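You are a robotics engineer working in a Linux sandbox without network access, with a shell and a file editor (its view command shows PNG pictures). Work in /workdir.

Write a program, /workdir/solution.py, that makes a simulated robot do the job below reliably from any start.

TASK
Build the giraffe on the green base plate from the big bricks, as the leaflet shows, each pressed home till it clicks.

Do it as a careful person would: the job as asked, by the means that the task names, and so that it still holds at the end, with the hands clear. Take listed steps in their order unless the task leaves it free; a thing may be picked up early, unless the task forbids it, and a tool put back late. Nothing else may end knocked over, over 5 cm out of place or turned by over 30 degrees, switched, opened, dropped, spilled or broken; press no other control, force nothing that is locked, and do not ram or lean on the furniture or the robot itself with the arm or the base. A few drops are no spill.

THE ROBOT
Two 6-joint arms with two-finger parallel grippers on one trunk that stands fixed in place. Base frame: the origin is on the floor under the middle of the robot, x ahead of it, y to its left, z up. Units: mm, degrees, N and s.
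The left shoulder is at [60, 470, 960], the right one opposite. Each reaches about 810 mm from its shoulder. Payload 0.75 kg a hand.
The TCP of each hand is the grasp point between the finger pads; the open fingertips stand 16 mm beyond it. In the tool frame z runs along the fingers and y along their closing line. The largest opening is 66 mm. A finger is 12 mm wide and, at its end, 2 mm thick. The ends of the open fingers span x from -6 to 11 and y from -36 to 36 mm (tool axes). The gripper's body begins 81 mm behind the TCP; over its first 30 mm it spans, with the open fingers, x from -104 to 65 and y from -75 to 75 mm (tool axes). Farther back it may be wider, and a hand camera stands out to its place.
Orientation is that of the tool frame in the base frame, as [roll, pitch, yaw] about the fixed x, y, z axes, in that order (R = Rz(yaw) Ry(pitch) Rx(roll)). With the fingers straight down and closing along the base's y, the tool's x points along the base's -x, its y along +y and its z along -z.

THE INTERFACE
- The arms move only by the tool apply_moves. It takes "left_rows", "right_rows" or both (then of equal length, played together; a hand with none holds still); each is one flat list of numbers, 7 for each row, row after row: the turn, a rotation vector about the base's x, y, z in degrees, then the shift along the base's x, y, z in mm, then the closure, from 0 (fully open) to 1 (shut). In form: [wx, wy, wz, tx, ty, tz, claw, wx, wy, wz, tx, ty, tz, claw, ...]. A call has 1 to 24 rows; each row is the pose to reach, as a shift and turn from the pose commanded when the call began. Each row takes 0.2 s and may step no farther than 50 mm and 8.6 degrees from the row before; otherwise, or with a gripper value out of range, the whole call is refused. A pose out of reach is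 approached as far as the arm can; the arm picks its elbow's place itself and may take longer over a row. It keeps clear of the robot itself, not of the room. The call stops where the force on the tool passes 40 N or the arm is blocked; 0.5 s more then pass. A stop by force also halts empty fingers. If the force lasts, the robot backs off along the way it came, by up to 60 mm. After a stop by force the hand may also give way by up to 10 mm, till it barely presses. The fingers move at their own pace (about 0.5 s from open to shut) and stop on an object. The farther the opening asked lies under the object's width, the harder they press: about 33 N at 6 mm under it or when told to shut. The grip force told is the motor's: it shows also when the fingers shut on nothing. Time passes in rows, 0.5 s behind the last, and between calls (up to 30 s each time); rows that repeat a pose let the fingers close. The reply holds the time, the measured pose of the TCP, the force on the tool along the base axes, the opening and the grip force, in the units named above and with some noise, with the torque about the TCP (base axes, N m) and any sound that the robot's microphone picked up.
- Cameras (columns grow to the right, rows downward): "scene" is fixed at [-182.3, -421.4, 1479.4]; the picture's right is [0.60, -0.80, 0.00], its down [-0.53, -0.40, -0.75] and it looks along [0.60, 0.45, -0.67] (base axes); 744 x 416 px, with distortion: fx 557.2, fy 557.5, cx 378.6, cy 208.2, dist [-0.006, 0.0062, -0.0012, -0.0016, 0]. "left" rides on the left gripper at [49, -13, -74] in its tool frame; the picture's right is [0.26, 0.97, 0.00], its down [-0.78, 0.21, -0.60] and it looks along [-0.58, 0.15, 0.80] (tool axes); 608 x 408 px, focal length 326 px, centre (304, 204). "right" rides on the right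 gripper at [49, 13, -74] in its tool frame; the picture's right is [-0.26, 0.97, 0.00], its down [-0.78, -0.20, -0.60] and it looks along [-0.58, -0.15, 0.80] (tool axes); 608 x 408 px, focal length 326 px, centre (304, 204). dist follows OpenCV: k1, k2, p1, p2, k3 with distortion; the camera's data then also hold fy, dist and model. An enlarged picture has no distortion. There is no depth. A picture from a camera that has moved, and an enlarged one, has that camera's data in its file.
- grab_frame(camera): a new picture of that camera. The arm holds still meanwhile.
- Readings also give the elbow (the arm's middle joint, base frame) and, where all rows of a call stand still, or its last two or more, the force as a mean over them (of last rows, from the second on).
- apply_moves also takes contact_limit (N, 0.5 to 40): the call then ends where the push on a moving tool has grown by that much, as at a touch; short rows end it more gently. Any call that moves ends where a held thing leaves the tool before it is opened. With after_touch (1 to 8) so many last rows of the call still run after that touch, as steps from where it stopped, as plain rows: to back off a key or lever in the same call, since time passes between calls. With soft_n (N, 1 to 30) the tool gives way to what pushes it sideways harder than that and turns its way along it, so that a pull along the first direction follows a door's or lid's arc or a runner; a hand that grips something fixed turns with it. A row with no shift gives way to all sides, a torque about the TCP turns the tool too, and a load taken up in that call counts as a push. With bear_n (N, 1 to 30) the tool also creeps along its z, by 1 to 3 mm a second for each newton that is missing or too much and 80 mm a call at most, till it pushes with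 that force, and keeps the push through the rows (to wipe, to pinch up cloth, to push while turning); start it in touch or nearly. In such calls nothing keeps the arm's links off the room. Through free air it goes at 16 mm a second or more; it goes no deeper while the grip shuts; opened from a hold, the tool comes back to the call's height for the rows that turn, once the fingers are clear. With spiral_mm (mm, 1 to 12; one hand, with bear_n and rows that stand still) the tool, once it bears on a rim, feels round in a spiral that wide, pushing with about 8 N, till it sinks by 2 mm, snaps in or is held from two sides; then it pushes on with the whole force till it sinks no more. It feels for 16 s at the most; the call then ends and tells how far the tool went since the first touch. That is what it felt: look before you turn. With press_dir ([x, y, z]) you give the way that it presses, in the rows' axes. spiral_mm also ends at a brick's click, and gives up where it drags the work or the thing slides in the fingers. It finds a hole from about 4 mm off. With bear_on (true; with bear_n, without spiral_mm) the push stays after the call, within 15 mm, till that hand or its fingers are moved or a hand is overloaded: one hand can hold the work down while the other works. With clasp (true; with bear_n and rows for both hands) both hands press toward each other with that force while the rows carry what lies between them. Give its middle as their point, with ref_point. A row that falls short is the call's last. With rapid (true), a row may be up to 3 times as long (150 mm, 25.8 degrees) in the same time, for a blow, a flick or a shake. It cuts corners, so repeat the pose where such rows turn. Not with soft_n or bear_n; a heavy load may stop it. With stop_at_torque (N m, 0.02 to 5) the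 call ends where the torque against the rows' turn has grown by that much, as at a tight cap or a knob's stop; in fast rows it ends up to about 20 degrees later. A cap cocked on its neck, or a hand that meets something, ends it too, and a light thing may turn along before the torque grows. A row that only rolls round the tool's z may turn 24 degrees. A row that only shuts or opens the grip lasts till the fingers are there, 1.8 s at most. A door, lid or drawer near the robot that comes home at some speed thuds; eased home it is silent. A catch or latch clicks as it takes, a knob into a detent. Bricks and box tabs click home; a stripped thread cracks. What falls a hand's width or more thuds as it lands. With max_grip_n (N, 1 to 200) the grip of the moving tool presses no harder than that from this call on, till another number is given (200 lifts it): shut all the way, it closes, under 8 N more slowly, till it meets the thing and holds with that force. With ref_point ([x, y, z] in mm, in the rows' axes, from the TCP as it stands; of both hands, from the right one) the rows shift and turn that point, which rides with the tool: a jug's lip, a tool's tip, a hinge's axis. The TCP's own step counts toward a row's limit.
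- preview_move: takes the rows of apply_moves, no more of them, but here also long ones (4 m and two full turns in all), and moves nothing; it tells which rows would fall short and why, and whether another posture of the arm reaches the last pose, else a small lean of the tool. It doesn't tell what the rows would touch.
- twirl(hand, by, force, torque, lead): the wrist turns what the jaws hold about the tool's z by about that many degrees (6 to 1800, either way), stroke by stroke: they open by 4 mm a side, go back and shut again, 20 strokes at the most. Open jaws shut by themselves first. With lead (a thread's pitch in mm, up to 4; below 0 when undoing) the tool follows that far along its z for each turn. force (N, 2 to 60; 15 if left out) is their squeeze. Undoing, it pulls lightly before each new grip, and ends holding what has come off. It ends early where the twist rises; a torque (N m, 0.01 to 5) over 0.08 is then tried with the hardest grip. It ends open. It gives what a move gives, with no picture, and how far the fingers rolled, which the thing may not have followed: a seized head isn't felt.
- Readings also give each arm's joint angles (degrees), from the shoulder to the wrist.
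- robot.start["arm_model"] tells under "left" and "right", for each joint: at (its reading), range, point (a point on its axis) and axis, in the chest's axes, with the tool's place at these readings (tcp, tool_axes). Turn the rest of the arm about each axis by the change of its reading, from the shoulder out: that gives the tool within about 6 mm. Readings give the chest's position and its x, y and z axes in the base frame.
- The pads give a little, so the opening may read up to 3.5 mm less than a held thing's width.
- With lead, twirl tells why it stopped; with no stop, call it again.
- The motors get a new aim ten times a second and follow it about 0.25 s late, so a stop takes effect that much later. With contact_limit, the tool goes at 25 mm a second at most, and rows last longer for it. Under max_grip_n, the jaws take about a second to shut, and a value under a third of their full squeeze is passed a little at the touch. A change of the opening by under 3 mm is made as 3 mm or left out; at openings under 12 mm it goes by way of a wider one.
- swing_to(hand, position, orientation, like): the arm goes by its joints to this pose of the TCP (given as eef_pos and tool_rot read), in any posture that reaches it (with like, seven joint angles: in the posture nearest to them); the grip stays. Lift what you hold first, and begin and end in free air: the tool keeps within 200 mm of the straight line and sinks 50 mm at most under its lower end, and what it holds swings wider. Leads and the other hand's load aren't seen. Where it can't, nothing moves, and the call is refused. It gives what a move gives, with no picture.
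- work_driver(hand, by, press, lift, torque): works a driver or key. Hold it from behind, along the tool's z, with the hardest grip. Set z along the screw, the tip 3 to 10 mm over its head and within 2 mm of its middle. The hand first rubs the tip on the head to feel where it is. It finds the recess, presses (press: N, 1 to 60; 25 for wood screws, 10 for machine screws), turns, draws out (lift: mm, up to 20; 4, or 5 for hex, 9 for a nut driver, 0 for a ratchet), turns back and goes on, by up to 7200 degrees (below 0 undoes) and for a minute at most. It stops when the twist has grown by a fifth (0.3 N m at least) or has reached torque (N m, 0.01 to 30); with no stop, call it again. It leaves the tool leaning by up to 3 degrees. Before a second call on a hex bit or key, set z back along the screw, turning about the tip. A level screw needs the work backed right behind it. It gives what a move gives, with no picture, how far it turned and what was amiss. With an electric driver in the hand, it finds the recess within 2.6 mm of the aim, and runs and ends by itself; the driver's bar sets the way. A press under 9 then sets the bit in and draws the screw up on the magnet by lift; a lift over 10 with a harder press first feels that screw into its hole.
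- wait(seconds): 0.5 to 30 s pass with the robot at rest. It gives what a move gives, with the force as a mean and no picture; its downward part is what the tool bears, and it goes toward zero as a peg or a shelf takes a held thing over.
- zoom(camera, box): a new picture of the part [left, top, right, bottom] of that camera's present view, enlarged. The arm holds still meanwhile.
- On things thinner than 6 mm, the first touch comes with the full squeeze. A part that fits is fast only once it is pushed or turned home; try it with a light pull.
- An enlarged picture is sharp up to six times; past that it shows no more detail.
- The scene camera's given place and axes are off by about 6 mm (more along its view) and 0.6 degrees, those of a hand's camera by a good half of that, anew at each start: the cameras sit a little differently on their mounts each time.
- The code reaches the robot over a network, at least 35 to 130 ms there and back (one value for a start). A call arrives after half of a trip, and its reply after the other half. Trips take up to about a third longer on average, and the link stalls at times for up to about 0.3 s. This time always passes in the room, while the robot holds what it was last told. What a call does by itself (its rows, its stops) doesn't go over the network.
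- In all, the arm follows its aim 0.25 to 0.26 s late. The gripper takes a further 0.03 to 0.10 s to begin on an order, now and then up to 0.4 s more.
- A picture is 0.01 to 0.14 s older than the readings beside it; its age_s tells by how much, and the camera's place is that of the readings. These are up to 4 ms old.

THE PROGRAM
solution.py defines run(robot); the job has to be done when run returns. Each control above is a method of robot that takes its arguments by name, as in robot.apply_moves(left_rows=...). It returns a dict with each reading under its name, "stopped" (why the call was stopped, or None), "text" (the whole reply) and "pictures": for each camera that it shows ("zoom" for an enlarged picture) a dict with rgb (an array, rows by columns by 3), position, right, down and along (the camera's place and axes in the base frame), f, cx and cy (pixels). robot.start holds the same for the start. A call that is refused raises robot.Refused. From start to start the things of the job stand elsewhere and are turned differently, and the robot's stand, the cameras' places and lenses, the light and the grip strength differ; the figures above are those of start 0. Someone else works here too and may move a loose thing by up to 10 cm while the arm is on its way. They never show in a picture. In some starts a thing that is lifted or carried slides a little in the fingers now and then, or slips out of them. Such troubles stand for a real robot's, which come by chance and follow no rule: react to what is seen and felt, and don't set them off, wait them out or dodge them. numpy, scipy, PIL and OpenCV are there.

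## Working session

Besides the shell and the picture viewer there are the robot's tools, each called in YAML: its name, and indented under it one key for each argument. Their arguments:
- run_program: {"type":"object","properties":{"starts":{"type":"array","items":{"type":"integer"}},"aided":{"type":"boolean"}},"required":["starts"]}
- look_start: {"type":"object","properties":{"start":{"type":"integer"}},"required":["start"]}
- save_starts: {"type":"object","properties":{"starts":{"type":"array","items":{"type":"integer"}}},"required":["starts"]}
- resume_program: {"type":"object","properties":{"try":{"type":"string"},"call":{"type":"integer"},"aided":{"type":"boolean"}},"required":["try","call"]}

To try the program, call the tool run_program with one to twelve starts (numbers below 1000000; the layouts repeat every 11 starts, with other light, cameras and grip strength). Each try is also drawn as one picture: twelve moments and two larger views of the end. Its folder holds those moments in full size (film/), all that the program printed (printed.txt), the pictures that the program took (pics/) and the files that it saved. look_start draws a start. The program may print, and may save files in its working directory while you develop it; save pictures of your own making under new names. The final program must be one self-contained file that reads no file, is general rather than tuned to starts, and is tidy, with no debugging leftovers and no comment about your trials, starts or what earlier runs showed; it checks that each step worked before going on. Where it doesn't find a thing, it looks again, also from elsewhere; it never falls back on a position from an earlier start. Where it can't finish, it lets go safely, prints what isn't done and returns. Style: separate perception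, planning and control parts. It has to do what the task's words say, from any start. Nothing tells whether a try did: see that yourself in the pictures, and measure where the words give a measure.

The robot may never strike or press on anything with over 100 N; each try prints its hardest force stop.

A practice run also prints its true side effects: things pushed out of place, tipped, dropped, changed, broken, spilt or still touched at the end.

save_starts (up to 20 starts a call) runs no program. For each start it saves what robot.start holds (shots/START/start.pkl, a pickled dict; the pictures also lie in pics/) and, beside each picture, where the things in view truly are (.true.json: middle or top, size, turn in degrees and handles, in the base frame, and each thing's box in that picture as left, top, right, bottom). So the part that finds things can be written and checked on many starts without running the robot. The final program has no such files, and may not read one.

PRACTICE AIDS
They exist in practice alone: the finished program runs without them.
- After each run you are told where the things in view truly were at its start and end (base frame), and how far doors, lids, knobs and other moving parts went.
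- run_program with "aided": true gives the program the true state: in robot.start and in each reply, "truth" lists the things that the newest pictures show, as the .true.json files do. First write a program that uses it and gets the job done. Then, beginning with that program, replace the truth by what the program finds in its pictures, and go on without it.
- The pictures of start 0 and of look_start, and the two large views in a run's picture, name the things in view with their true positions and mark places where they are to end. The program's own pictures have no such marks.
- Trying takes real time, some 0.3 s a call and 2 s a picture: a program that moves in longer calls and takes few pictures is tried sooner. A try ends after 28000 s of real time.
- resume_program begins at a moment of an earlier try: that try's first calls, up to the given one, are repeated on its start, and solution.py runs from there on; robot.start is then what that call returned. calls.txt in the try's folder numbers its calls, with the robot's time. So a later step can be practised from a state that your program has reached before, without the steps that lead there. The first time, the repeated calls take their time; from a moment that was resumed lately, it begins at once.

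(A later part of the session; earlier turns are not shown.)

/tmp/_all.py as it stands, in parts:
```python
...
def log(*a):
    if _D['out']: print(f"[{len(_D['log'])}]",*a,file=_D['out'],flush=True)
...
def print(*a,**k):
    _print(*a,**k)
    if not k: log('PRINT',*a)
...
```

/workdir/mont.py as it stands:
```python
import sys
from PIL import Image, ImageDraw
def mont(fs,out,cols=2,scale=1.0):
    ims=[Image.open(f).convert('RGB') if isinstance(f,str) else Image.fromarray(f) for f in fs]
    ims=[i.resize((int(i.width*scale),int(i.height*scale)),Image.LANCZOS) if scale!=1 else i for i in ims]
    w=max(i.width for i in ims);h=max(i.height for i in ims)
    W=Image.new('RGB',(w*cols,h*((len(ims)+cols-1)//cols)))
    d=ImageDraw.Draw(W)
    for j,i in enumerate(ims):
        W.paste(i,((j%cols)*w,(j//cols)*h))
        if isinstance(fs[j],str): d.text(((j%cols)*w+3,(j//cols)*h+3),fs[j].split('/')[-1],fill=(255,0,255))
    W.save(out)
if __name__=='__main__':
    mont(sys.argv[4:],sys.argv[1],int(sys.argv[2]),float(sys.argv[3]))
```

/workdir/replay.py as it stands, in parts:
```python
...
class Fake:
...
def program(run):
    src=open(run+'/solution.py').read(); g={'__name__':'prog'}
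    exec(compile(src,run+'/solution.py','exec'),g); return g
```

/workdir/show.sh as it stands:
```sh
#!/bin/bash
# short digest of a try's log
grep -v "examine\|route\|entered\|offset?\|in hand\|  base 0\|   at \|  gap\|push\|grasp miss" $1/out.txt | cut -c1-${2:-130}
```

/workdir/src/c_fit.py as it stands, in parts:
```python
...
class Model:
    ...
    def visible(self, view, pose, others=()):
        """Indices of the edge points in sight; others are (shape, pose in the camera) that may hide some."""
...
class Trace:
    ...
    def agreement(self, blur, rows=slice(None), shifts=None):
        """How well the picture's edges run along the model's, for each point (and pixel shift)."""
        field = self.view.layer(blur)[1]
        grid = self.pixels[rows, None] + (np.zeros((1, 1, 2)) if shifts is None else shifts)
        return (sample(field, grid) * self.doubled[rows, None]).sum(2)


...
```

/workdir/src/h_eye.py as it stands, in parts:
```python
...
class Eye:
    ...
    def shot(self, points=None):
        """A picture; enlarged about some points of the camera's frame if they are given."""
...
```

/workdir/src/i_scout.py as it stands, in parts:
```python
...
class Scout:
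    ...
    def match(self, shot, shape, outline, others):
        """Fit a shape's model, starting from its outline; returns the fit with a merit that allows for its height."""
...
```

```bash
cd /workdir && ./show.sh runs/017_start1 | grep -v "landed\|!! None\|down miss\|  off" | head -90; echo; awk '/ table /{f=1} f' runs/017_start4/out.txt | grep -v "route" | head -100 | cut -c1-150
```

```text
[14] mount left 4 [ 47.7   -9.66 -73.78]
[46] mount right 4 [ 47.45  10.51 -74.  ]
[68] table 724.8258085326418 [('left', array([-0.57,  0.13,  0.53,  0.21, -0.66,  4.34])), ('right', array([ 0.44,  0.5 ,  0.11, -
[68] PICK brown 2x2 brick left [480.65 143.43] cost 0 lean 0
[80] SEAT brown 2x2 brick left 180.0
[100]   CAUGHT after 2
[108]   inspect 0.82 [ 0.03 -0.07  0.06] 0.1290755404665706
[108] BUILT brown 2x2 brick 1
[108] PICK brown 2x2 brick right [ 346.68 -155.43] cost 15 lean 0
[117] SET DOWN brown 2x2 brick [324.07 -31.25]
[124] PICK brown 2x2 brick left [324.96 -32.18] cost 0 lean 0
[136] SEAT brown 2x2 brick left 270.0
[168]   CAUGHT after 4
[177]   inspect 0.82 [ 0.15 -0.09  0.03] 0.38174975925345617
[177] BUILT brown 2x2 brick 1
[177] PICK yellow 2x2 brick left [404.19 214.89] cost 0 lean 0
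[185] SEAT yellow 2x2 brick left 180.0
[199]   CAUGHT after 2
[207]   inspect 0.88 [-0.01  0.03  0.07] 0.09064430501354342
[207] BUILT yellow 2x2 brick 1
[207] PICK yellow 2x2 brick right [ 466.53 -107.47] cost 0 lean 0
[218] SET DOWN yellow 2x2 brick [360.07  -7.3 ]
[225] PICK yellow 2x2 brick left [361.68  -5.11] cost 0 lean 0
[235] SEAT yellow 2x2 brick left 270.0
[245]   CAUGHT after 1
[252]   inspect 0.88 [0.03 0.25 0.37] 0.5956780900604014
[252] BUILT yellow 2x2 brick 1
[252] PICK yellow 2x6 brick left [462.94 241.15] cost 0 lean 0
[259] SEAT yellow 2x6 brick left 180.0
[285]   CAUGHT after 2
[294]   inspect 0.89 [-0.14 -0.03  0.66] 1.1642088521609602
[314]   inspect 0.89 [-0.14  0.14  0.42] 0.6935837576223182
[314] BUILT yellow 2x6 brick 1
[314] PICK orange sloped brick left [443.05  10.19] cost 15 lean 15
[321] SET DOWN orange sloped brick [419.43  40.7 ]
[328] PICK orange sloped brick left [420.43  39.94] cost 0 lean 0
[336] SEAT orange sloped brick left 0.0
[344]   CAUGHT after 1
[352]   inspect 0.84 [-0.18 -0.05 -0.31] -0.18979662451292773
[352] BUILT orange sloped brick 1
[352] PICK orange 2x2 brick left [415.3  140.12] cost 0 lean 0
[360] SEAT orange 2x2 brick left 0.0
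[368]   CAUGHT after 1
[377]   inspect 0.91 [ 0.02 -0.07 -0.01] 0.0665474816563203
[377] BUILT orange 2x2 brick 1
[377] PICK yellow 2x2 brick right [ 496.8 -202.6] cost 7 lean 0
[390] SET DOWN yellow 2x2 brick [359.43  -7.3 ]
[397] PICK yellow 2x2 brick left [360.27  -7.64] cost 0 lean 0
[408] SEAT yellow 2x2 brick left 270.0
[415]   CAUGHT after 1
[424]   inspect 0.87 [ 0.2  -0.24 -0.49] -0.32648628232703536
[424] BUILT yellow 2x2 brick 1
[424] PICK orange 2x2 brick right [ 527.69 -118.25] cost 0 lean 0
[441] SET DOWN orange 2x2 brick [359.43  -7.3 ]
[448] PICK orange 2x2 brick left [360.73  -6.73] cost 0 lean 0
[457] SEAT orange 2x2 brick left 270.0
[465]   CAUGHT after 1
[473]   inspect 0.86 [ 0.23 -0.26 -0.75] -0.6714483981928617
[473] BUILT orange 2x2 brick 1
[473] PICK yellow 2x3 brick right [527.57 -34.88] cost 34 lean 24
[485] SET DOWN yellow 2x3 brick [431.43  52.7 ]
[492] PICK yellow 2x3 brick left [433.39  54.12] cost 0 lean 0
[502] SEAT yellow 2x3 brick left 180.0
[510]   CAUGHT after 1
[518]   inspect 0.89 [ 0.15 -0.11 -0.22] 0.011230279680544908
[518] BUILT yellow 2x3 brick 1
[518] PICK brown 2x2 plate left [399.03 280.2 ] cost 14 lean 0
[525] SEAT brown 2x2 plate left 0.0
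[538]   CAUGHT after 2
[547]   base fit 0.7589801515655504
[547] PRINT Step 11: the brown 2x2 plate is not on its place; trying again.
[550] SEARCH ['brown 2x2 plate'] left [326.35 103.05   0.  ]
[552] SEARCH ['brown 2x2 plate'] left [246.35 103.05   0.  ]
[554] SEARCH ['brown 2x2 plate'] left [406.35 103.05   0.  ]
[556] SEARCH ['brown 2x2 plate'] left [326.35 223.05   0.  ]
[558] SEARCH ['brown 2x2 plate'] right [326.35 -16.95   0.  ]
[561] SEARCH ['brown 2x2 plate'] left [330.1  23.5   0. ]
[565] SEARCH ['brown 2x2 plate'] left [430.1  23.5   0. ]
[567] SEARCH ['brown 2x2 plate'] left [530.1  23.5   0. ]
[569] SEARCH ['brown 2x2 plate'] left [620.1  23.5   0. ]
[571] SEARCH ['brown 2x2 plate'] right [330.1  -23.51   0.  ]
[574] SEARCH ['brown 2x2 plate'] right [430.1  -23.51   0.  ]
[576] SEARCH ['brown 2x2 plate'] right [530.1  -23.51   0.  ]
[578] SEARCH ['brown 2x2 plate'] right [620.1  -23.51   0.  ]
[582] SEARCH ['brown 2x2 plate'] left [330.1  164.46   0.  ]
[585] SEARCH ['brown 2x2 plate'] left [430.1  164.46   0.  ]
[587] SEARCH ['brown 2x2 plate'] left [530.1  164.46   0.  ]
[589] SEARCH ['brown 2x2 plate'] left [620.1  164.46   0.  ]
[591] SEARCH ['brown 2x2 plate'] right [ 330.1  -164.53    0.  ]
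[594] SEARCH ['brown 2x2 plate'] right [ 430.1  -164.53    0.  ]

[68] table 726.6226323014856 [('left', array([ 0.52,  0.24,  0.25, -2.94,  1.04,  2.42])), ('right', array([ 0.32,  0.46, -0.54,  0.71, -0.44,  3.81])
[68] PICK brown 2x2 brick left [509.91 349.68] cost 0 lean 0
[72] PICK brown 2x2 brick left [315.3   56.06] cost 7 lean 0
[75] examine brown [316.  58.] [('x2 brick', 0.86, 1.11), ('x2 plate', 0.81, -0.03)]
[75]   entered brown 2x2 brick True 0.9 [315.22  54.37  71.34] err [-2.98  3.49] 0.4
[78]   grasp miss [-1.34 -1.46 -0.39 -0.3   0.18 -0.11]
[79]   gap 30.9 23.7
[81]   in hand 0.83 [ 2.6  -0.16 20.19] moved [ 0.64 -0.16 -1.33 -0.39 -0.65  0.08]
[81] SET DOWN brown 2x2 brick [319.47  71.7 ]
[84]   in hand 0.87 [ 2.55 -0.01 20.37] moved [-0.05  0.15  0.17 -0.32  0.27 -0.23]
[86]   down miss [ 0.55 -1.07  1.45 -0.22 -0.36 -0.13]
[89] PICK brown 2x2 brick left [320.15  70.56] cost 0 lean 0
[91] examine brown [323.  68.] [('x2 brick', 0.78, 1.04), ('x2 plate', 0.76, -0.1)]
[91]   entered brown 2x2 brick True 0.5 [320.62  70.79 -57.01] err [-3.55  3.26] 0.0
[93]   grasp miss [ 1.16 -0.49 -0.36 -0.19 -0.35 -0.17]
[94]   gap 30.9 24.0
[96]   in hand 0.87 [ 4.46 -0.04 20.84] moved [ 0.42 -0.04 -0.6   0.19 -0.17  0.14]
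[96] SET DOWN brown 2x2 brick [319.47  71.32]
[98]   in hand 0.86 [ 4.45 -0.05 20.85] moved [-0.01 -0.01  0.01  0.04  0.   -0.02]
[100]   down miss [ 0.95 -2.19  0.51 -0.27 -0.12  0.08]
[103] PICK brown 2x2 brick left [320.46  69.03] cost 0 lean 0
[105] examine brown [324.  68.] [('x2 brick', 0.74, 1.01), ('x2 plate', 0.75, 0.06)]
[105]   entered brown 2x2 brick True 0.4 [321.    70.14 -56.95] err [-2.65  3.67] 0.1
[107]   grasp miss [ 0.28  0.46 -0.99  0.05  0.21  0.02]
[108]   gap 30.9 24.2
[110]   in hand 0.88 [ 3.56 -0.08 20.25] moved [-0.24 -0.08 -0.77  0.08 -0.32  0.05]
[110] SET DOWN brown 2x2 brick [319.47  71.19]
[112]   in hand 0.87 [ 3.56 -0.06 20.23] moved [-0.01  0.01 -0.02 -0.05 -0.02  0.02]
[114]   down miss [-0.54 -1.17  0.66  0.02 -0.07 -0.15]
[117] PICK brown 2x2 brick left [318.97  70.04] cost 0 lean 0
[119] examine brown [322.  69.] [('x2 brick', 0.71, 0.98), ('x2 plate', 0.74, 0.02)]
[119]   entered brown 2x2 brick True 0.5 [319.41  70.77 -57.1 ] err [-3.11  2.95] -0.1
[121]   grasp miss [-0.11 -1.12  0.31 -0.09 -0.07 -0.1 ]
[122]   gap 30.9 23.4
[124]   in hand 0.87 [ 4.46 -0.15 21.04] moved [ 0.41 -0.15 -0.76  0.29 -0.23  0.07]
[124] SEAT brown 2x2 brick left 270.0
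[126]   in hand 0.69 [ 4.8  -0.56 20.62] moved [ 0.34 -0.41 -0.42  0.68  0.24  0.1 ]
[126]   base fit 0.4663494656214897
[126] PRINT Step 1: the base plate is not where it was; trying again.
[128] SEARCH ['green base plate'] left [423.88 101.05   0.  ]
[131] examine yellow [376. 246.] [('x2 brick', 0.88, 1.14), ('x3 brick', 0.51, -inf)]
[131]   entered yellow 2x2 brick True 0.4 [373.03 237.37  17.77] err [-3.31  5.46] -0.2
[132] examine orange [451. -48.] [('ed brick', 0.89, 1.16), ('x2 brick', 0.57, -inf)]
[132]   entered orange sloped brick True 0.3 [443.26 -41.64 108.74] err [-2.59  4.09] 0.7
[132] gone yellow 2x2 brick [ 507.65 -103.33]
[132] SEARCH ['green base plate'] left [343.88 101.05   0.  ]
[135] examine yellow [282. 153.] [('x3 brick', 0.89, 1.15), ('x2 brick', 0.19, -inf)]
[135]   entered yellow 2x3 brick True 0.6 [284.43 155.09   4.22] err [-2.38  4.09] 0.2
[136] examine yellow [378. 243.] [('x2 brick', 0.89, 1.15)]
[136]   entered yellow 2x2 brick True 0.5 [373.   237.39  17.8 ] err [-2.15  5.74] -0.1
[137] examine brown [287. 308.] [('x2 plate', 0.84, 1.12), ('x2 brick', 0.65, 0.4)]
[137]   entered brown 2x2 plate True 0.4 [284.2  294.68  12.67] err [-3.67  4.63] -0.3
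[137] SEARCH ['green base plate'] left [503.88 101.05   0.  ]
[140] examine orange [490. 232.] [('x2 brick', 0.9, 1.17), ('ed brick', 0.67, 0.93)]
[140]   entered orange 2x2 brick True 0.7 [486.7  224.38  -8.55] err [-4.1   5.56] 0.5
[141] examine yellow [551. -10.] [('x2 brick', 0.92, 1.19)]
[141]   entered yellow 2x2 brick True 0.4 [543.89  -4.75 -10.74] err [-1.81  4.03] 0.2
[142] examine brown [516. 365.] [('x2 brick', 0.9, 1.16), ('x2 plate', 0.82, 0.6)]
[142]   entered brown 2x2 brick True 0.6 [509.64 348.36 -23.4 ] err [-2.89  6.62] 0.5
[142] SEARCH ['green base plate'] left [423.88 221.05   0.  ]
[145] examine green [439. 118.] [('se plate', 0.82, 1.11)]
[145]   entered green base plate False 0.4 [437.57 119.19 100.48] err [-2.61  4.03] 0.5
[146] examine yellow [376. 240.] [('x2 brick', 0.9, 1.17), ('x3 brick', 0.58, -inf)]
[146]   entered yellow 2x2 brick True 0.3 [373.09 237.34  17.84] err [-2.83  4.94] -0.0
[147] examine orange [450. -53.] [('ed brick', 0.93, 1.18)]
[147]   entered orange sloped brick True 0.8 [443.43 -41.67 108.7 ] err [-2.15  3.92] 0.6
[147] gone yellow 2x2 brick [544.03  -4.85]
[147] SET DOWN brown 2x2 brick [295.47 227.17]
[149]   in hand 0.86 [ 4.56 -0.09 21.08] moved [-0.24  0.47  0.46 -0.72 -0.1   0.01]
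[151]   down miss [-1.7   0.74  0.48  0.05  0.05 -0.33]
[154] PICK brown 2x2 brick left [293.77 227.95] cost 0 lean 0
[156] examine brown [297. 227.] [('x2 brick', 0.77, 1.03), ('x2 plate', 0.75, 0.14)]
[156]   entered brown 2x2 brick True 0.6 [294.06 229.06 -46.24] err [-3.6   3.22] -0.2
[158]   grasp miss [-0.89 -0.17 -0.21 -0.15 -0.05 -0.27]
[159]   gap 30.9 23.8
[161]   in hand 0.86 [ 2.13 -0.13 20.9 ] moved [ 0.01 -0.13 -0.63  0.16 -0.17 -0.01]
[161] SEAT brown 2x2 brick left 180.0
[163]   in hand 0.71 [ 2.44 -0.47 20.63] moved [ 0.31 -0.35 -0.27  0.51  0.22 -0.05]
[163]   offset? 14 [0.72 0.75 0.75] 0.0
[163]   base 0.79 s 0.6 [436.46 118.48 100.42]
[163]   off [-5.81 -0.39 19.89 -0.52  1.26 -0.17]
[164]    at [ 3.22 -0.76  2.36 -0.38 -0.33  0.11] landing [ 2.55 -0.09]
[165]    at [ 1.1  -0.04 -0.1  -0.17 -0.02  0.09] landing [ 1.1  -0.04]
[166]    at [-2.    1.51 -0.82  0.3   0.72  0.07] landing [-2.    1.51]
[167]    landed [-1.05  0.38 -1.07  0.02  0.46 -0.04] [-1.5, 2.3, 5.0]
[168]   in hand 0.71 [ 2.74 -0.37 20.53] moved [ 0.3   0.11 -0.1  -0.04 -0.13 -0.16]
[168]   offset? 13 [0.62 0.72 0.73] 0.0
[168]   base 0.78 s 0.5 [435.73 119.16 100.4 ]
[168]   off [ 0.07 -0.2   3.17 -0.29 -0.06  0.13]
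[168]   CAUGHT after 1
[169]    push 4 [441.27  87.62 737.2 ] [-1.8, 3.1, 7.7] 0
[170]    push 8 [441.28  87.79 736.7 ] [1.1, -0.7, 10.2] 0
[171]    !! None ['heard: click']
[171]    push 12 [440.41  88.28 734.03] [1.6, -0.8, 13.9] 1
[172]    push 16 [440.39  88.19 733.93] [-0.1, 1.9, 18.4] 1
[176] PRINT Step 1: the brown 2x2 brick is not on its place; trying again.
[179] PICK brown 2x2 brick left [510.12 347.91] cost 29 lean 0
[181] examine brown [512. 346.] [('x2 brick', 0.79, 1.04), ('x2 plate', 0.75, 0.23)]
[181]   entered brown 2x2 brick True 0.9 [509.31 347.08 -23.48] err [-4.49  4.11] 0.5
[186]   grasp miss [-1.56  0.47 -0.41  0.04  0.3   0.07]
```

```bash
cd /workdir && sed -n '/^\[54[0-9]/p' runs/017_start1/out.txt | cut -c1-150; grep -n "examine green\|plate'" runs/017_start1/out.txt | grep green | tail -5; cat > pic.py <<'EOF'
# file of the picture of a call number
import sys,replay
R=replay.Fake(sys.argv[1]); print(' '.join(R.bynum[int(n)]+'.png' for n in sys.argv[2:]))
EOF
python mont.py /tmp/m.png 3 0.85 runs/017_start4/v/0126.jpg runs/017_start4/v/0163.jpg $(python pic.py runs/017_start4 176 70) runs/017_start1/v/0547.jpg runs/017_start1/v/0518.jpg
```

```text
[540]    push 8 [322.12 101.17 869.77] [0.3, -1.3, 11.6] 10
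[541]    push 12 [322.23 101.15 869.78] [1.2, -1.0, 14.8] 10
[542]    push 16 [322.23 101.15 869.57] [-0.5, -2.2, 19.1] 10
[543]    push 20 [322.23 101.05 869.38] [0.4, -1.4, 22.9] 10
[547]   offset? 14 [0.07 0.14 0.53] 0.0
[547]   base fit 0.7589801515655504
[547] PRINT Step 11: the brown 2x2 plate is not on its place; trying again.
7:[17] examine green [289.  67.] [('se plate', 0.86, 1.16)]
652:[565] examine green [298.  85.] [('se plate', 0.82, np.float64(1.02))]
729:[641] examine green [295.  85.] [('se plate', 0.82, np.float64(1.04))]
738:[647] examine green [293.  84.] [('se plate', 0.74, np.float64(0.94))]
742:[650] examine green [294.  86.] [('se plate', 0.84, np.float64(1.05))]Traceback (most recent call last):
  File "/workdir/pic.py", line 3, in <module>
    R=replay.Fake(sys.argv[1]); print(' '.join(R.bynum[int(n)]+'.png' for n in sys.argv[2:]))
                                      ~~~~~~~~^^^^^^^^^^^^^^^^^^^^^^^^^^^^^^^^^^^^^^^^^^^^^^
  File "/workdir/pic.py", line 3, in <genexpr>
    R=replay.Fake(sys.argv[1]); print(' '.join(R.bynum[int(n)]+'.png' for n in sys.argv[2:]))
                                               ~~~~~~~^^^^^^^^
KeyError: 70
```

View /tmp/m.png

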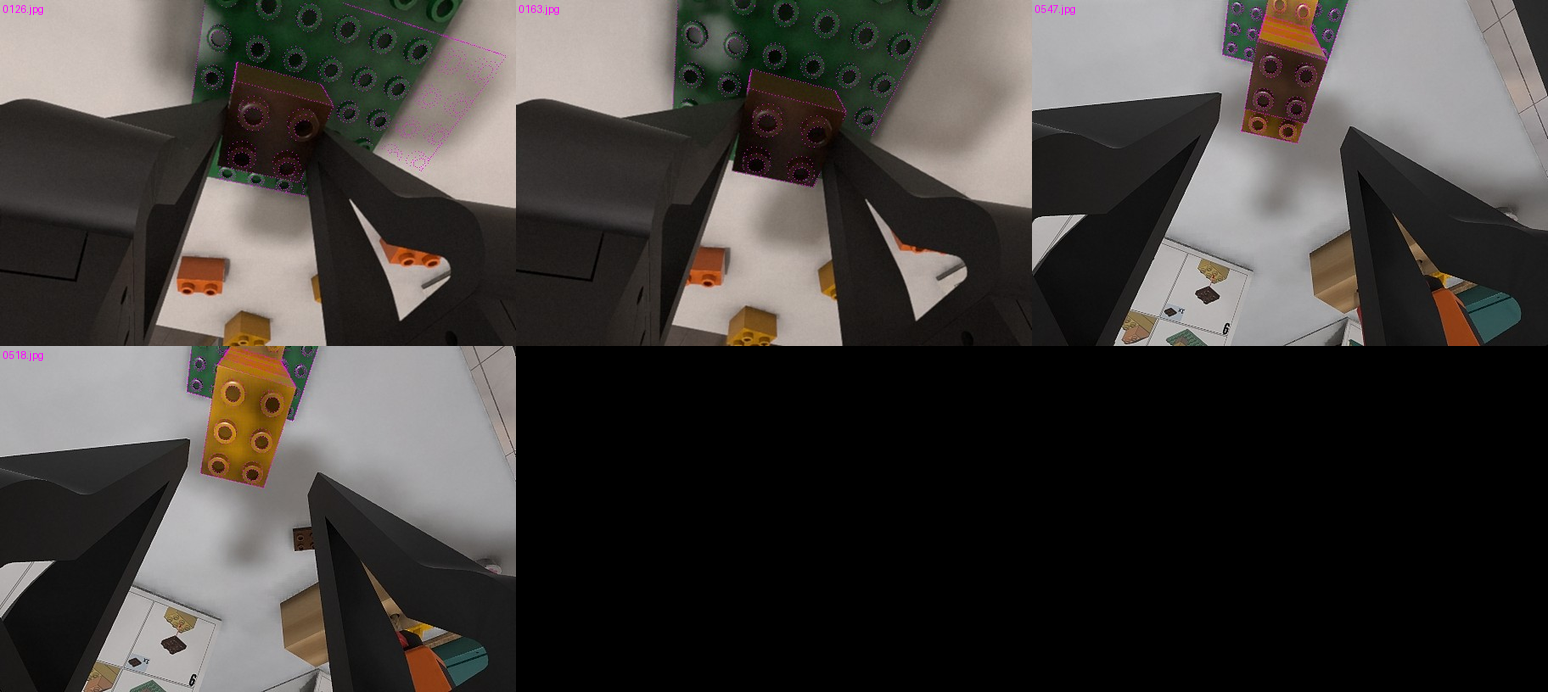

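```bash
cd /workdir && grep "green" runs/017_start4/out.txt | head -8 | cut -c1-140; sed -n '/^\[\(6[89]\|7[0-2]\)\]/p' runs/017_start4/out.txt | cut -c1-150; python - <<'EOF'
from PIL import Image
import replay
from mont import mont
import numpy as np,glob,re
a=Image.open('runs/017_start1/v/0547.jpg').crop((180,0,420,160)).resize((608,408),Image.LANCZOS)
R=replay.Fake('runs/017_start4')
g=[int(re.match(r'\[(\d+)',l).group(1)) for l in open('runs/017_start4/out.txt') if 'examine green' in l]
mont([np.array(a),R.bynum[176]+'.png',R.bynum[71]+'.png' if 71 in R.bynum else R.bynum[72]+'.png']+['runs/017_start4/v/%04d.jpg'%n for n in g[:3]],'/tmp/m.png',3,0.85)
EOF
```

```text
[17] examine green [433.  94.] [('se plate', 0.88, 1.15)]
[17]   entered green base plate False 0.6 [438.11 114.5   97.84] err [-16.76 -21.92] -1.1
[26] examine green [441. 120.] [('se plate', 0.84, 1.13)]
[26]   entered green base plate True 0.6 [439.28 121.4  100.58] err [-0.68  5.33] -2.3
[33] examine green [727.  75.] [('se plate', 0.2, -inf)]
[55] examine green [442. 110.] [('se plate', 0.86, 1.16)]
[55]   entered green base plate True 0.1 [442.63 113.83  13.75] err [ 3.3  -6.23] -85.9
[128] SEARCH ['green base plate'] left [423.88 101.05   0.  ]
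[68] table 726.6226323014856 [('left', array([ 0.52,  0.24,  0.25, -2.94,  1.04,  2.42])), ('right', array([ 0.32,  0.46, -0.54,  0.71, -0.44,  3.81])
[68] PICK brown 2x2 brick left [509.91 349.68] cost 0 lean 0
[68]   route right 0
[69]   route left 50
[72] PICK brown 2x2 brick left [315.3   56.06] cost 7 lean 0
[72]   route left 0
```

View /tmp/m.png

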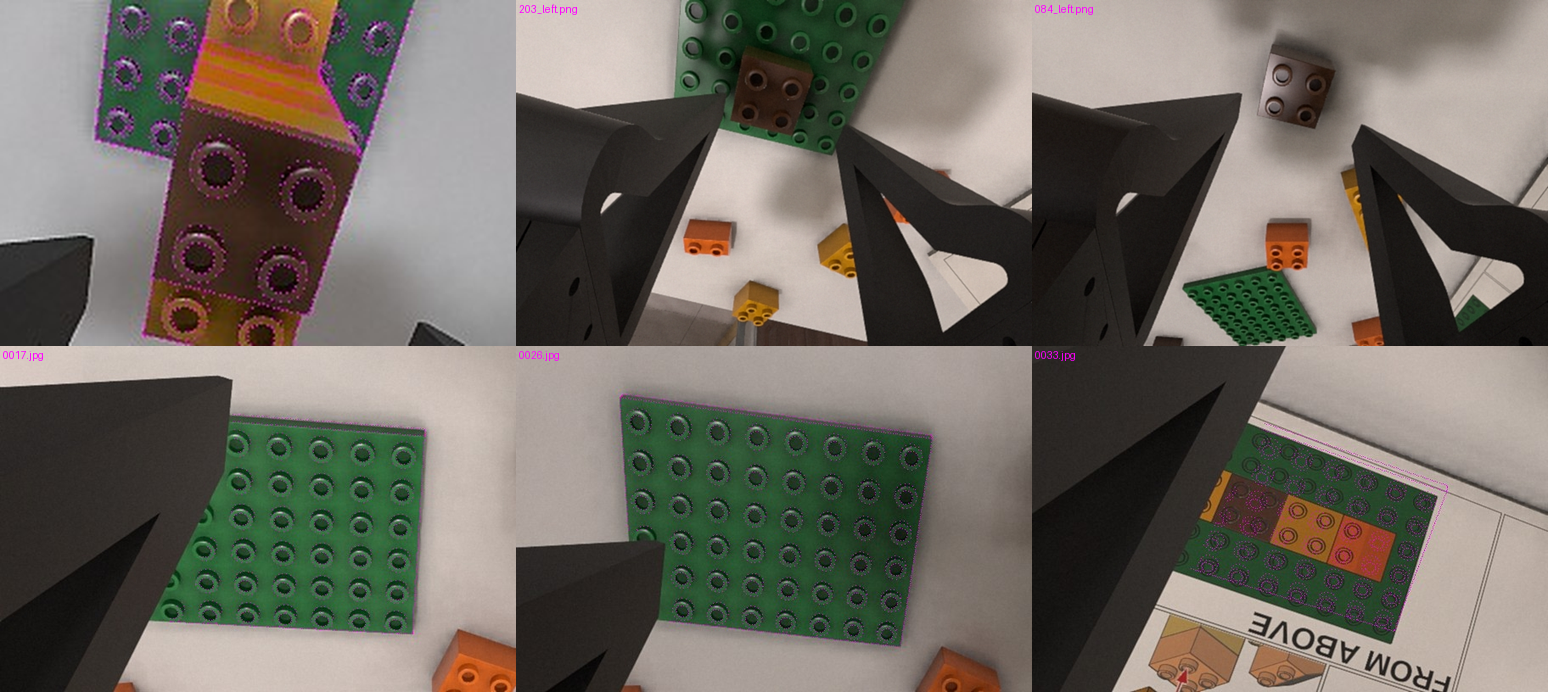

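```bash
cd /workdir && sed -n '/^\[\(51[0-9]\|52[5-9]\|53[0-9]\|54[0-7]\)\]/p' runs/017_start1/out.txt | grep -v route | cut -c1-150; grep -c click runs/017_start1/out.txt;  grep click runs/017_start1/out.txt | tr '\n' ' '; sed -n '/^\[\(28[5-9]\|29[0-9]\|30[0-9]\|31[0-4]\)\]/p' runs/017_start1/out.txt | grep -v route | cut -c1-150
```

```text
[510]   in hand 0.87 [ 4.66 -0.09 22.85] moved [-0.06  0.02  0.03  0.   -0.09  0.03]
[510]   offset? 7 [0.51 0.62 0.72] 0.0
[510]   base 0.78 s 0.2 [295.22  81.58  32.35]
[510]   off [-0.24  0.16  2.88  0.25 -0.1  -0.03]
[510]   CAUGHT after 1
[511]    push 4 [329.28 103.08 853.15] [-1.4, 1.8, 7.3] 9
[512]    push 8 [329.31 103.38 850.95] [-0.8, 1.2, 9.4] 9
[513]    !! None ['heard: click']
[513]    push 12 [329.21 103.19 850.26] [0.8, 0.8, 13.5] 10
[514]    push 16 [329.2  103.21 850.25] [0.5, 0.1, 16.0] 10
[518]   offset? 4 [0.69 0.71 0.71] 0.0
[518]   base 0.76 s 0.2 [295.17  82.17  32.3 ]
[518]   inspect 0.89 [ 0.15 -0.11 -0.22] 0.011230279680544908
[518] BUILT yellow 2x3 brick 1
[518] PICK brown 2x2 plate left [399.03 280.2 ] cost 14 lean 0
[525]   in hand 0.89 [ 3.51  0.01 17.44] moved [-0.06  0.01 -0.05 -0.2  -0.48 -0.07]
[525] SEAT brown 2x2 plate left 0.0
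[527]   in hand 0.86 [ 3.56 -0.03 17.4 ] moved [ 0.05 -0.04 -0.04  0.34 -0.1   0.15]
[527]   offset? 12 [0.37 0.46 0.46] 0.0
[527]   base 0.75 s 0.3 [295.46  82.3   32.29]
[527]   off [-3.47  4.51 23.51  0.31 -0.02 -0.27]
[528]    at [ 1.26 -1.82  2.33 -0.02 -0.05  0.24] landing [ 1.01 -1.48]
[529]    at [ 2.27 -2.24  0.64 -0.17 -0.16  0.33] landing [ 2.2  -2.14]
[530]    at [-0.88  1.52 -0.74  0.77  0.94  0.24] landing [-0.88  1.52]
[531]    landed [-0.67  1.31 -0.73  0.72  0.91  0.25] [-2.2, 2.7, 6.4]
[532]   in hand 0.85 [ 3.59 -0.04 17.31] moved [ 0.03 -0.01 -0.1   0.18 -0.17  0.05]
[532]   offset? 14 [0.15 0.55 0.58] 0.0
[532]   base 0.76 s 0.2 [295.72  82.49  32.34]
[532]   off [-0.18  1.33  4.2   0.84  0.22  0.13]
[534]    at [ 1.73 -2.71  2.69 -0.25  0.04  0.04] landing [ 1.44 -2.31]
[535]    at [ 1.53 -2.44  0.09 -0.1   0.04 -0.  ] landing [ 1.52 -2.43]
[536]    at [-1.    1.88 -1.01  1.03  0.74 -0.08] landing [-1.    1.88]
[537]    landed [-0.9   1.88 -1.22  1.04  0.75 -0.08] [-1.7, 1.9, 6.7]
[538]   in hand 0.83 [ 3.61 -0.06 17.27] moved [ 0.03 -0.02 -0.04 -0.01  0.07 -0.03]
[538]   offset? 14 [0.03 0.34 0.53] 0.0
[538]   base 0.76 s 0.5 [294.89  83.95  32.41]
[538]   off [ 0.24 -0.08  3.08  1.24  0.1  -0.11]
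[538]   CAUGHT after 2
[539]    push 4 [322.36 100.92 871.97] [-1.3, 1.7, 9.7] 10
[540]    push 8 [322.12 101.17 869.77] [0.3, -1.3, 11.6] 10
[541]    push 12 [322.23 101.15 869.78] [1.2, -1.0, 14.8] 10
[542]    push 16 [322.23 101.15 869.57] [-0.5, -2.2, 19.1] 10
[543]    push 20 [322.23 101.05 869.38] [0.4, -1.4, 22.9] 10
[547]   offset? 14 [0.07 0.14 0.53] 0.0
[547]   base fit 0.7589801515655504
[547] PRINT Step 11: the brown 2x2 plate is not on its place; trying again.
10
[103]    !! None ['heard: click'] [175]    !! None ['heard: click'] [202]    !! None ['heard: click'] [247]    !! None ['heard: click'] [299]    !! None ['heard: click'] [347]    !! None ['heard: click'] [373]    !! None ['heard: click'] [419]    !! None ['heard: click'] [468]    !! None ['heard: click'] [513]    !! None ['heard: click'] [285]   in hand 0.86 [ 4.05 -0.06 20.95] moved [ 0.02  0.   -0.03  0.02  0.02  0.  ]
[285]   offset? 10 [0.56 0.73 0.73] 0.0
[285]   base 0.82 s 0.2 [295.78  72.72  32.47]
[285]   off [ 0.02 -0.37  3.25 -0.44 -0.04 -0.08]
[285]   CAUGHT after 2
[286]    push 4 [295.73  72.96 776.24] [-0.1, -1.2, 14.1] 4
[287]    push 8 [295.72  72.78 776.03] [0.5, -0.9, 16.9] 4
[288]    push 12 [295.71  72.78 775.94] [1.9, -3.1, 20.5] 4
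[289]    push 16 [295.16  73.35 773.24] [1.5, -1.9, 20.5] 4
[290]    push 20 [295.26  73.35 773.24] [0.2, -0.9, 24.0] 4
[294]   offset? 15 [0.67 0.68 0.68] 0.0
[294]   base 0.81 s 0.2 [295.51  73.2   32.45]
[294]   inspect 0.89 [-0.14 -0.03  0.66] 1.1642088521609602
[298]    push 8 [268.85  56.31 793.09] [0.6, -2.7, 12.2] 4
[299]    !! None ['heard: click']
[299]    push 16 [268.65  56.52 792.99] [-0.6, -0.1, 16.6] 5
[300]    push 22 [268.68  56.54 793.01] [-0.3, -2.3, 21.5] 5
[305]    push 8 [323.94  90.14 792.91] [1.5, -0.5, 13.4] 5
[306]    push 16 [323.92  90.25 792.8 ] [-0.6, 2.7, 19.4] 5
[307]    push 22 [324.03  90.27 792.71] [1.3, 0.3, 25.5] 5
[308]    push 27 [323.92  90.25 792.81] [1.0, 2.0, 25.9] 5
[309]    push 31 [324.02  90.27 792.7 ] [1.5, 0.7, 31.5] 5
[314]   offset? 18 [0.57 0.67 0.7 ] 0.0
[314]   base 0.81 s 0.1 [295.59  73.57  32.41]
[314]   inspect 0.89 [-0.14  0.14  0.42] 0.6935837576223182
[314] BUILT yellow 2x6 brick 1
[314] PICK orange sloped brick left [443.05  10.19] cost 15 lean 15
```

```bash
cd /workdir && cat > t20.py <<'EOF'
import sys,os,pickle,numpy as np,replay
from mont import mont
os.makedirs('/tmp/rp',exist_ok=True)
ims=[]
for run,stop in (('runs/017_start1',548),('runs/017_start4',177)):
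    run='/workdir/'+run; g=replay.program(run); R=replay.Fake(run,stop); os.chdir('/tmp/rp')
    S=g['Scout']; old=S.is_offset
    def f(self,shot,pose,others,old=old,g=g,R=R):
        model=self.site.base.model; tr=g['Trace'](shot.view,model,pose,model.visible(shot.view,pose,others))
        gr,ag=model.groups[tr.index],tr.agreement(0.2*tr.scale)[:,0]
        low=[(k,(gr==k).sum(),round(ag[gr==k].mean(),2),tr.pixels[gr==k].mean(0).round()) for k in np.unique(gr[model.on_stud[tr.index]]) if (gr==k).sum()>=16 and ag[gr==k].mean()<0.45]
        if low: print(R.n,low,tr.scale)
        return old(self,shot,pose,others)
    S.is_offset=f
    fm=g['fit_model']
    def fit(view,model,pose,*a,fm=fm,R=R,g=g,stop=stop,**k):
        r=fm(view,model,pose,*a,**k)
        if R.n==stop-1:
            print('fit',R.n,r.score,r.count,g['difference'](r.pose,pose)); ims.append(np.kron(g['draw'](view,model,r.pose)[:180,180:420],np.ones((3,3,1),np.uint8)))
        return r
    g['fit_model']=fit
    try: g['run'](R)
    except replay.Done: pass
mont(ims[1:],'/tmp/m.png',2)
EOF
python t20.py
```

```text
410 [(np.int64(45), np.int64(20), np.float64(0.3), array([356.,  42.]))] 2.4387255461954713
415 [(np.int64(21), np.int64(18), np.float64(0.43), array([226.,  23.]))] 2.7258330568264393
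424 [(np.int64(27), np.int64(16), np.float64(0.39), array([274.,  34.]))] 2.0072847757492474
459 [(np.int64(45), np.int64(21), np.float64(0.42), array([347.,  43.]))] 2.1895357195989535
465 [(np.int64(21), np.int64(18), np.float64(0.32), array([231.,  22.]))] 2.4445572895083822
473 [(np.int64(45), np.int64(28), np.float64(0.42), array([338.,  58.]))] 1.8764810158814726
527 [(np.int64(37), np.int64(20), np.float64(0.37), array([253.,  47.]))] 1.8790778712813696
532 [(np.int64(28), np.int64(17), np.float64(0.15), array([346.,  21.]))] 2.129080699586368
538 [(np.int64(28), np.int64(16), np.float64(0.03), array([348.,  20.])), (np.int64(41), np.int64(19), np.float64(0.34), array([354.,  76.]))] 2.1760406863968282
fit 547 0.8384135934057917 299 [-0.17  0.39  0.3  -0.34  0.5   0.54]
fit 547 0.7589801515655504 1055 [-0.1  -0.24  0.43 -0.05 -0.05  0.05]
547 [(np.int64(28), np.int64(21), np.float64(0.14), array([338.,  11.])), (np.int64(34), np.int64(16), np.float64(0.07), array([332.,  34.]))] 1.7803865037317501
Step 11: the brown 2x2 plate is not on its place; trying again.
Step 1: the base plate is not where it was; trying again.
fit 176 0.09802013472765907 409 [ 0.65 -0.25 -0.36  0.41 -2.67  0.12]
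Step 1: the brown 2x2 brick is not on its place; trying again.
```

View /tmp/m.png

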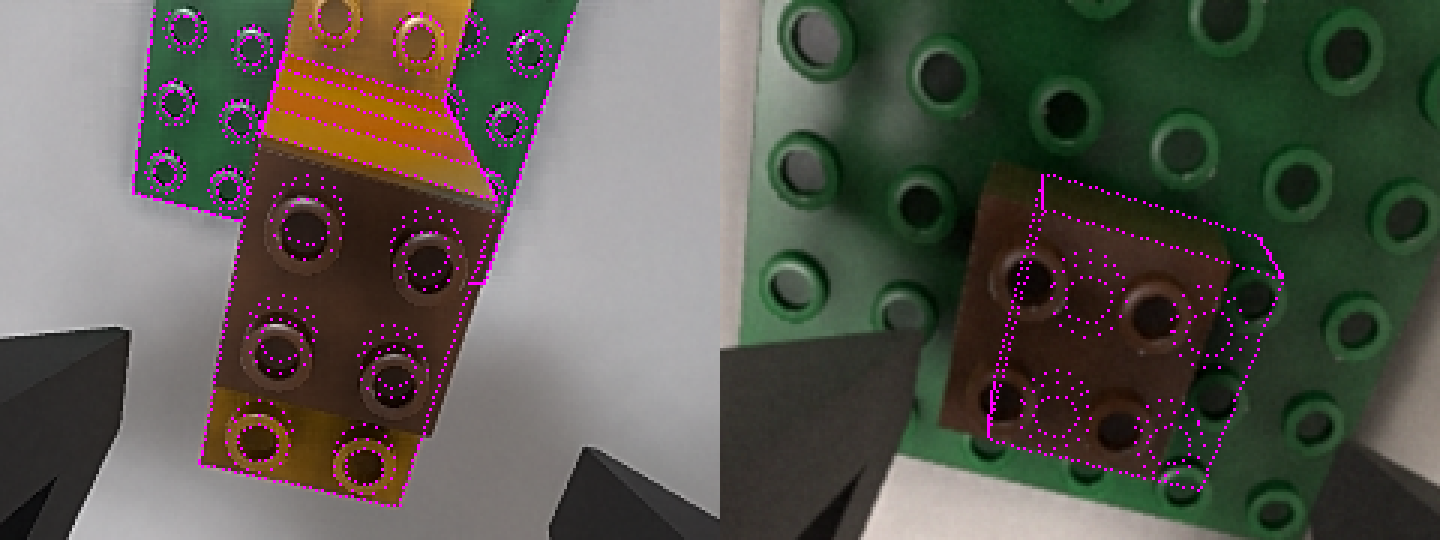

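```bash
cd /workdir && cat > rd.py <<'EOF'
import sys,pickle,numpy as np
S,L=pickle.load(open(sys.argv[1]+'/log.pkl','rb')); h=sys.argv[2]
for n in range(int(sys.argv[3]),int(sys.argv[4])+1):
    nm,k,r=L[n-1]
    rows=k.get(h+'_rows')
    print(n,nm[:5],len(rows)//7 if rows else '',r.get('t'),r[h+'_eef_pos'],r[h+'_tool_rot'],'F',r[h+'_ft_force'],'gap',r[h+'_finger_gap'],np.round(rows[-7:],2).tolist() if rows else '')
EOF
python rd.py runs/017_start4 left 163 176; python - <<'EOF'
import pickle
S,L=pickle.load(open('/workdir/runs/017_start4/log.pkl','rb'))
for n in (163,168,176):
    print(n,[(t['centre'],t['yaw']) for t in L[n-1][2]['truth'] if 'base' in t['name']])
EOF
```

```text
163 [([440.0, 115.0, 735.0], -80.0)]
168 [([439.0, 115.0, 735.0], -80.0)]
176 [([434.0, 115.0, 735.0], -81.0)]Traceback (most recent call last):
  File "/workdir/rd.py", line 6, in <module>
    print(n,nm[:5],len(rows)//7 if rows else '',r.get('t'),r[h+'_eef_pos'],r[h+'_tool_rot'],'F',r[h+'_ft_force'],'gap',r[h+'_finger_gap'],np.round(rows[-7:],2).tolist() if rows else '')
                                                           ~^^^^^^^^^^^^^^
KeyError: 'left_eef_pos'
```

```bash
cd /workdir && sed -i "s/    rows=k.get/    if h+'_eef_pos' not in r: print(n,nm); continue\n    rows=k.get/" rd.py && python rd.py runs/017_start4 left 162 176
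```

```text
162 apply 12 203.6 [443.0, 83.5, 778.7] [-178.6, 2.0, 99.3] F [-5.0, 5.3, 1.6] gap 30.9 [0.92, -0.77, -34.62, 145.51, -137.89, -19.06, 1.0]
163 grab_frame
164 apply 6 205.9 [447.6, 78.0, 765.9] [-179.5, 3.6, 99.7] F [2.4, -1.0, 0.9] gap 30.9 [-1.05, -0.69, 0.15, -2.83, -7.4, -16.42, 1.0]
165 apply 3 207.1 [445.6, 78.6, 763.4] [-179.2, 3.3, 99.7] F [-0.2, 1.3, 3.7] gap 30.9 [0.17, 0.17, 0.0, -0.56, 0.55, -2.31, 1.0]
166 apply 3 208.3 [442.7, 79.9, 762.6] [-178.6, 2.8, 99.7] F [-4.2, 4.6, 2.4] gap 30.9 [0.0, 0.4, -0.47, -1.49, -0.0, -0.0, 1.0]
167 apply 2 209.4 [443.6, 78.9, 762.4] [-178.8, 3.1, 99.6] F [-1.5, 2.3, 5.0] gap 30.9 [0.36, 0.36, 0.0, -1.21, 1.2, -4.89, 1.0]
168 grab_frame
169 apply 2 210.9 [443.6, 78.9, 762.2] [-178.8, 3.0, 99.6] F [-1.8, 3.1, 7.7] gap 30.9 [0.52, 0.53, 0.0, -2.27, 2.23, -5.88, 1.0]
170 apply 2 211.9 [443.6, 79.1, 761.7] [-178.8, 3.1, 99.5] F [1.1, -0.7, 10.2] gap 30.9 [0.52, 0.53, 0.0, -2.31, 2.28, -5.83, 1.0]
171 apply 2 213.0 [442.8, 79.5, 759.0] [-178.7, 2.9, 99.5] F [1.6, -0.8, 13.9] gap 30.9 [0.52, 0.53, 0.0, -2.36, 2.32, -5.78, 1.0]
172 apply 2 214.0 [442.8, 79.4, 758.9] [-178.6, 2.9, 99.5] F [-0.1, 1.9, 18.4] gap 30.9 [0.51, 0.52, 0.0, -2.35, 2.32, -5.67, 1.0]
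173 apply 2 215.0 [442.7, 79.9, 759.3] [-178.6, 2.8, 99.5] F [-1.9, 2.2, 0.2] gap 30.9 [-2.71, -2.92, 0.24, 13.65, -10.24, 31.37, 1.0]
174 apply 1 216.1 [442.6, 79.7, 759.5] [-178.5, 2.9, 99.6] F [-1.0, 1.0, -0.7] gap 46.0 [-0.0, -0.0, 0.0, -0.0, 0.0, -0.0, 0.3]
175 apply 6 217.9 [442.3, 81.0, 801.7] [-178.1, 2.2, 99.2] F [1.2, -0.9, -2.6] gap 46.0 [-0.55, -0.4, -0.28, -0.11, -0.52, 53.72, 0.3]
176 grab_frame
```

```bash
cd /workdir && python - <<'EOF'
import pickle
S,L=pickle.load(open('/workdir/runs/017_start4/log.pkl','rb'))
calls=[L[n-1][1]['left_rows'] for n in range(169,176)]
open('solution.py','w').write('CALLS=%r\n'%calls+'''
def run(robot):
    for i,rows in enumerate(CALLS):
        r=robot.apply_moves(left_rows=rows)
        p=robot.grab_frame(camera="left")
        print(169+i,r["left_eef_pos"],r["left_joint angles"],[(t["centre"],t["yaw"]) for t in p["truth"] if "base" in t["name"] or t["centre"][2]>745 and "brick" in t["name"]])
''')
EOF
```

```text
(no output)
```

resume_program:
  try: "017_start4"
  call: 168
  aided: true

```text
start 4: the program ran to its end; ended at 219 s after 14 calls; force stops 0; side effects: none; picture: runs/018_start4/film.png
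truly, at the start (base frame, mm): green base plate middle [440.0, 115.0, 735.0], turned -80.0 degrees; brown two-by-two brick middle [513.0, 343.0, 742.0], turned -114.0 degrees; brown two-by-two brick middle [318.0, 51.0, 742.0], turned -109.0 degrees; yellow two-by-two brick middle [546.0, -9.0, 742.0], turned 79.0 degrees; yellow two-by-two brick middle [376.0, 232.0, 742.0], turned -72.0 degrees; yellow two-by-six brick middle [562.0, 235.0, 742.0], turned 103.0 degrees; orange two-by-two sloped brick middle [446.0, -46.0, 742.0], turned -72.0 degrees; orange two-by-two brick middle [490.0, 219.0, 742.0], turned -99.0 degrees; yellow two-by-two brick middle [509.0, -107.0, 742.0], turned 83.0 degrees; orange two-by-two brick middle [558.0, 57.0, 742.0], turned 109.0 degrees; yellow two-by-three brick middle [287.0, 151.0, 742.0], turned 4.0 degrees; brown two-by-two building plate middle [288.0, 290.0, 735.0], turned 103.0 degrees; electric cross screwdriver middle [418.0, 489.0, 889.0], turned 0.0 degrees; way bar (green end pushed in: it drives in; red: o middle [418.0, 484.0, 838.0], slid to 5.0 (shut -5.0, open 5.0); cross screwdriver middle [501.0, 490.0, 831.0], turned 0.0 degrees; electric cross screwdriver shaft middle [417.0, 490.0, 785.0], turned to -0.0 degrees (shut 0.0, open 360.0)
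truly, at the end (base frame, mm): green base plate middle [434.0, 115.0, 735.0], turned -81.0 degrees; brown two-by-two brick middle [513.0, 343.0, 742.0], turned -114.0 degrees; brown two-by-two brick middle [439.0, 83.0, 748.0], turned 99.0 degrees; yellow two-by-two brick middle [546.0, -9.0, 742.0], turned 79.0 degrees; yellow two-by-two brick middle [376.0, 232.0, 742.0], turned -72.0 degrees; yellow two-by-six brick middle [562.0, 235.0, 742.0], turned 103.0 degrees; orange two-by-two sloped brick middle [446.0, -46.0, 742.0], turned -72.0 degrees; orange two-by-two brick middle [490.0, 219.0, 742.0], turned -99.0 degrees; yellow two-by-two brick middle [509.0, -107.0, 742.0], turned 83.0 degrees; orange two-by-two brick middle [558.0, 57.0, 742.0], turned 109.0 degrees; yellow two-by-three brick middle [287.0, 151.0, 742.0], turned 4.0 degrees; brown two-by-two building plate middle [288.0, 290.0, 735.0], turned 103.0 degrees; leaflet middle [750.0, 195.0, 863.0], turned -101.0 degrees; tool block middle [460.0, 490.0, 765.0], turned 0.0 degrees; cross screwdriver middle [501.0, 490.0, 831.0], turned 0.0 degrees; electric cross screwdriver middle [418.0, 489.0, 889.0], turned 0.0 degrees
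truly, parts that move: way bar (green end pushed in: it drives in; red: o slides from -5 (shut) to 5 (open) mm: 5 at the start, 5 to 5 on the way, 5 at the end; electric cross screwdriver shaft turns from 0 (shut) to 360 (open) degrees: -0 at the start, -0 to -0 on the way, -0 at the end
169 [443.4, 79.0, 762.0] [44.6, 52.3, 0.0, 64.5, 3.1, 61.6, -37.4] [([439.0, 115.0, 735.0], -80.0), ([445.0, 84.0, 751.0], 100.0)]
170 [443.6, 78.9, 761.8] [44.6, 52.3, 0.0, 64.5, 3.1, 61.5, -37.4] [([439.0, 115.0, 735.0], -80.0), ([445.0, 84.0, 751.0], 100.0)]
171 [443.2, 79.1, 759.1] [44.6, 52.6, 0.0, 64.5, 3.1, 61.4, -37.4] [([439.0, 116.0, 735.0], -80.0), ([444.0, 84.0, 748.0], 100.0)]
172 [443.2, 79.0, 758.9] [44.6, 52.7, 0.0, 64.3, 3.1, 61.5, -37.4] [([439.0, 116.0, 735.0], -80.0), ([444.0, 84.0, 748.0], 100.0)]
173 [442.9, 79.6, 759.3] [44.5, 52.6, 0.0, 64.3, 3.1, 61.7, -37.4] [([438.0, 116.0, 735.0], -80.0), ([444.0, 85.0, 748.0], 100.0)]
174 [443.3, 79.1, 759.6] [44.5, 52.6, 0.0, 64.3, 3.3, 61.6, -37.5] [([434.0, 114.0, 735.0], -81.0), ([439.0, 83.0, 748.0], 99.0)]
175 [442.7, 81.3, 800.7] [44.4, 48.8, 0.0, 63.1, 3.0, 67.5, -37.5] [([434.0, 115.0, 735.0], -81.0), ([439.0, 83.0, 748.0], 99.0)]
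```

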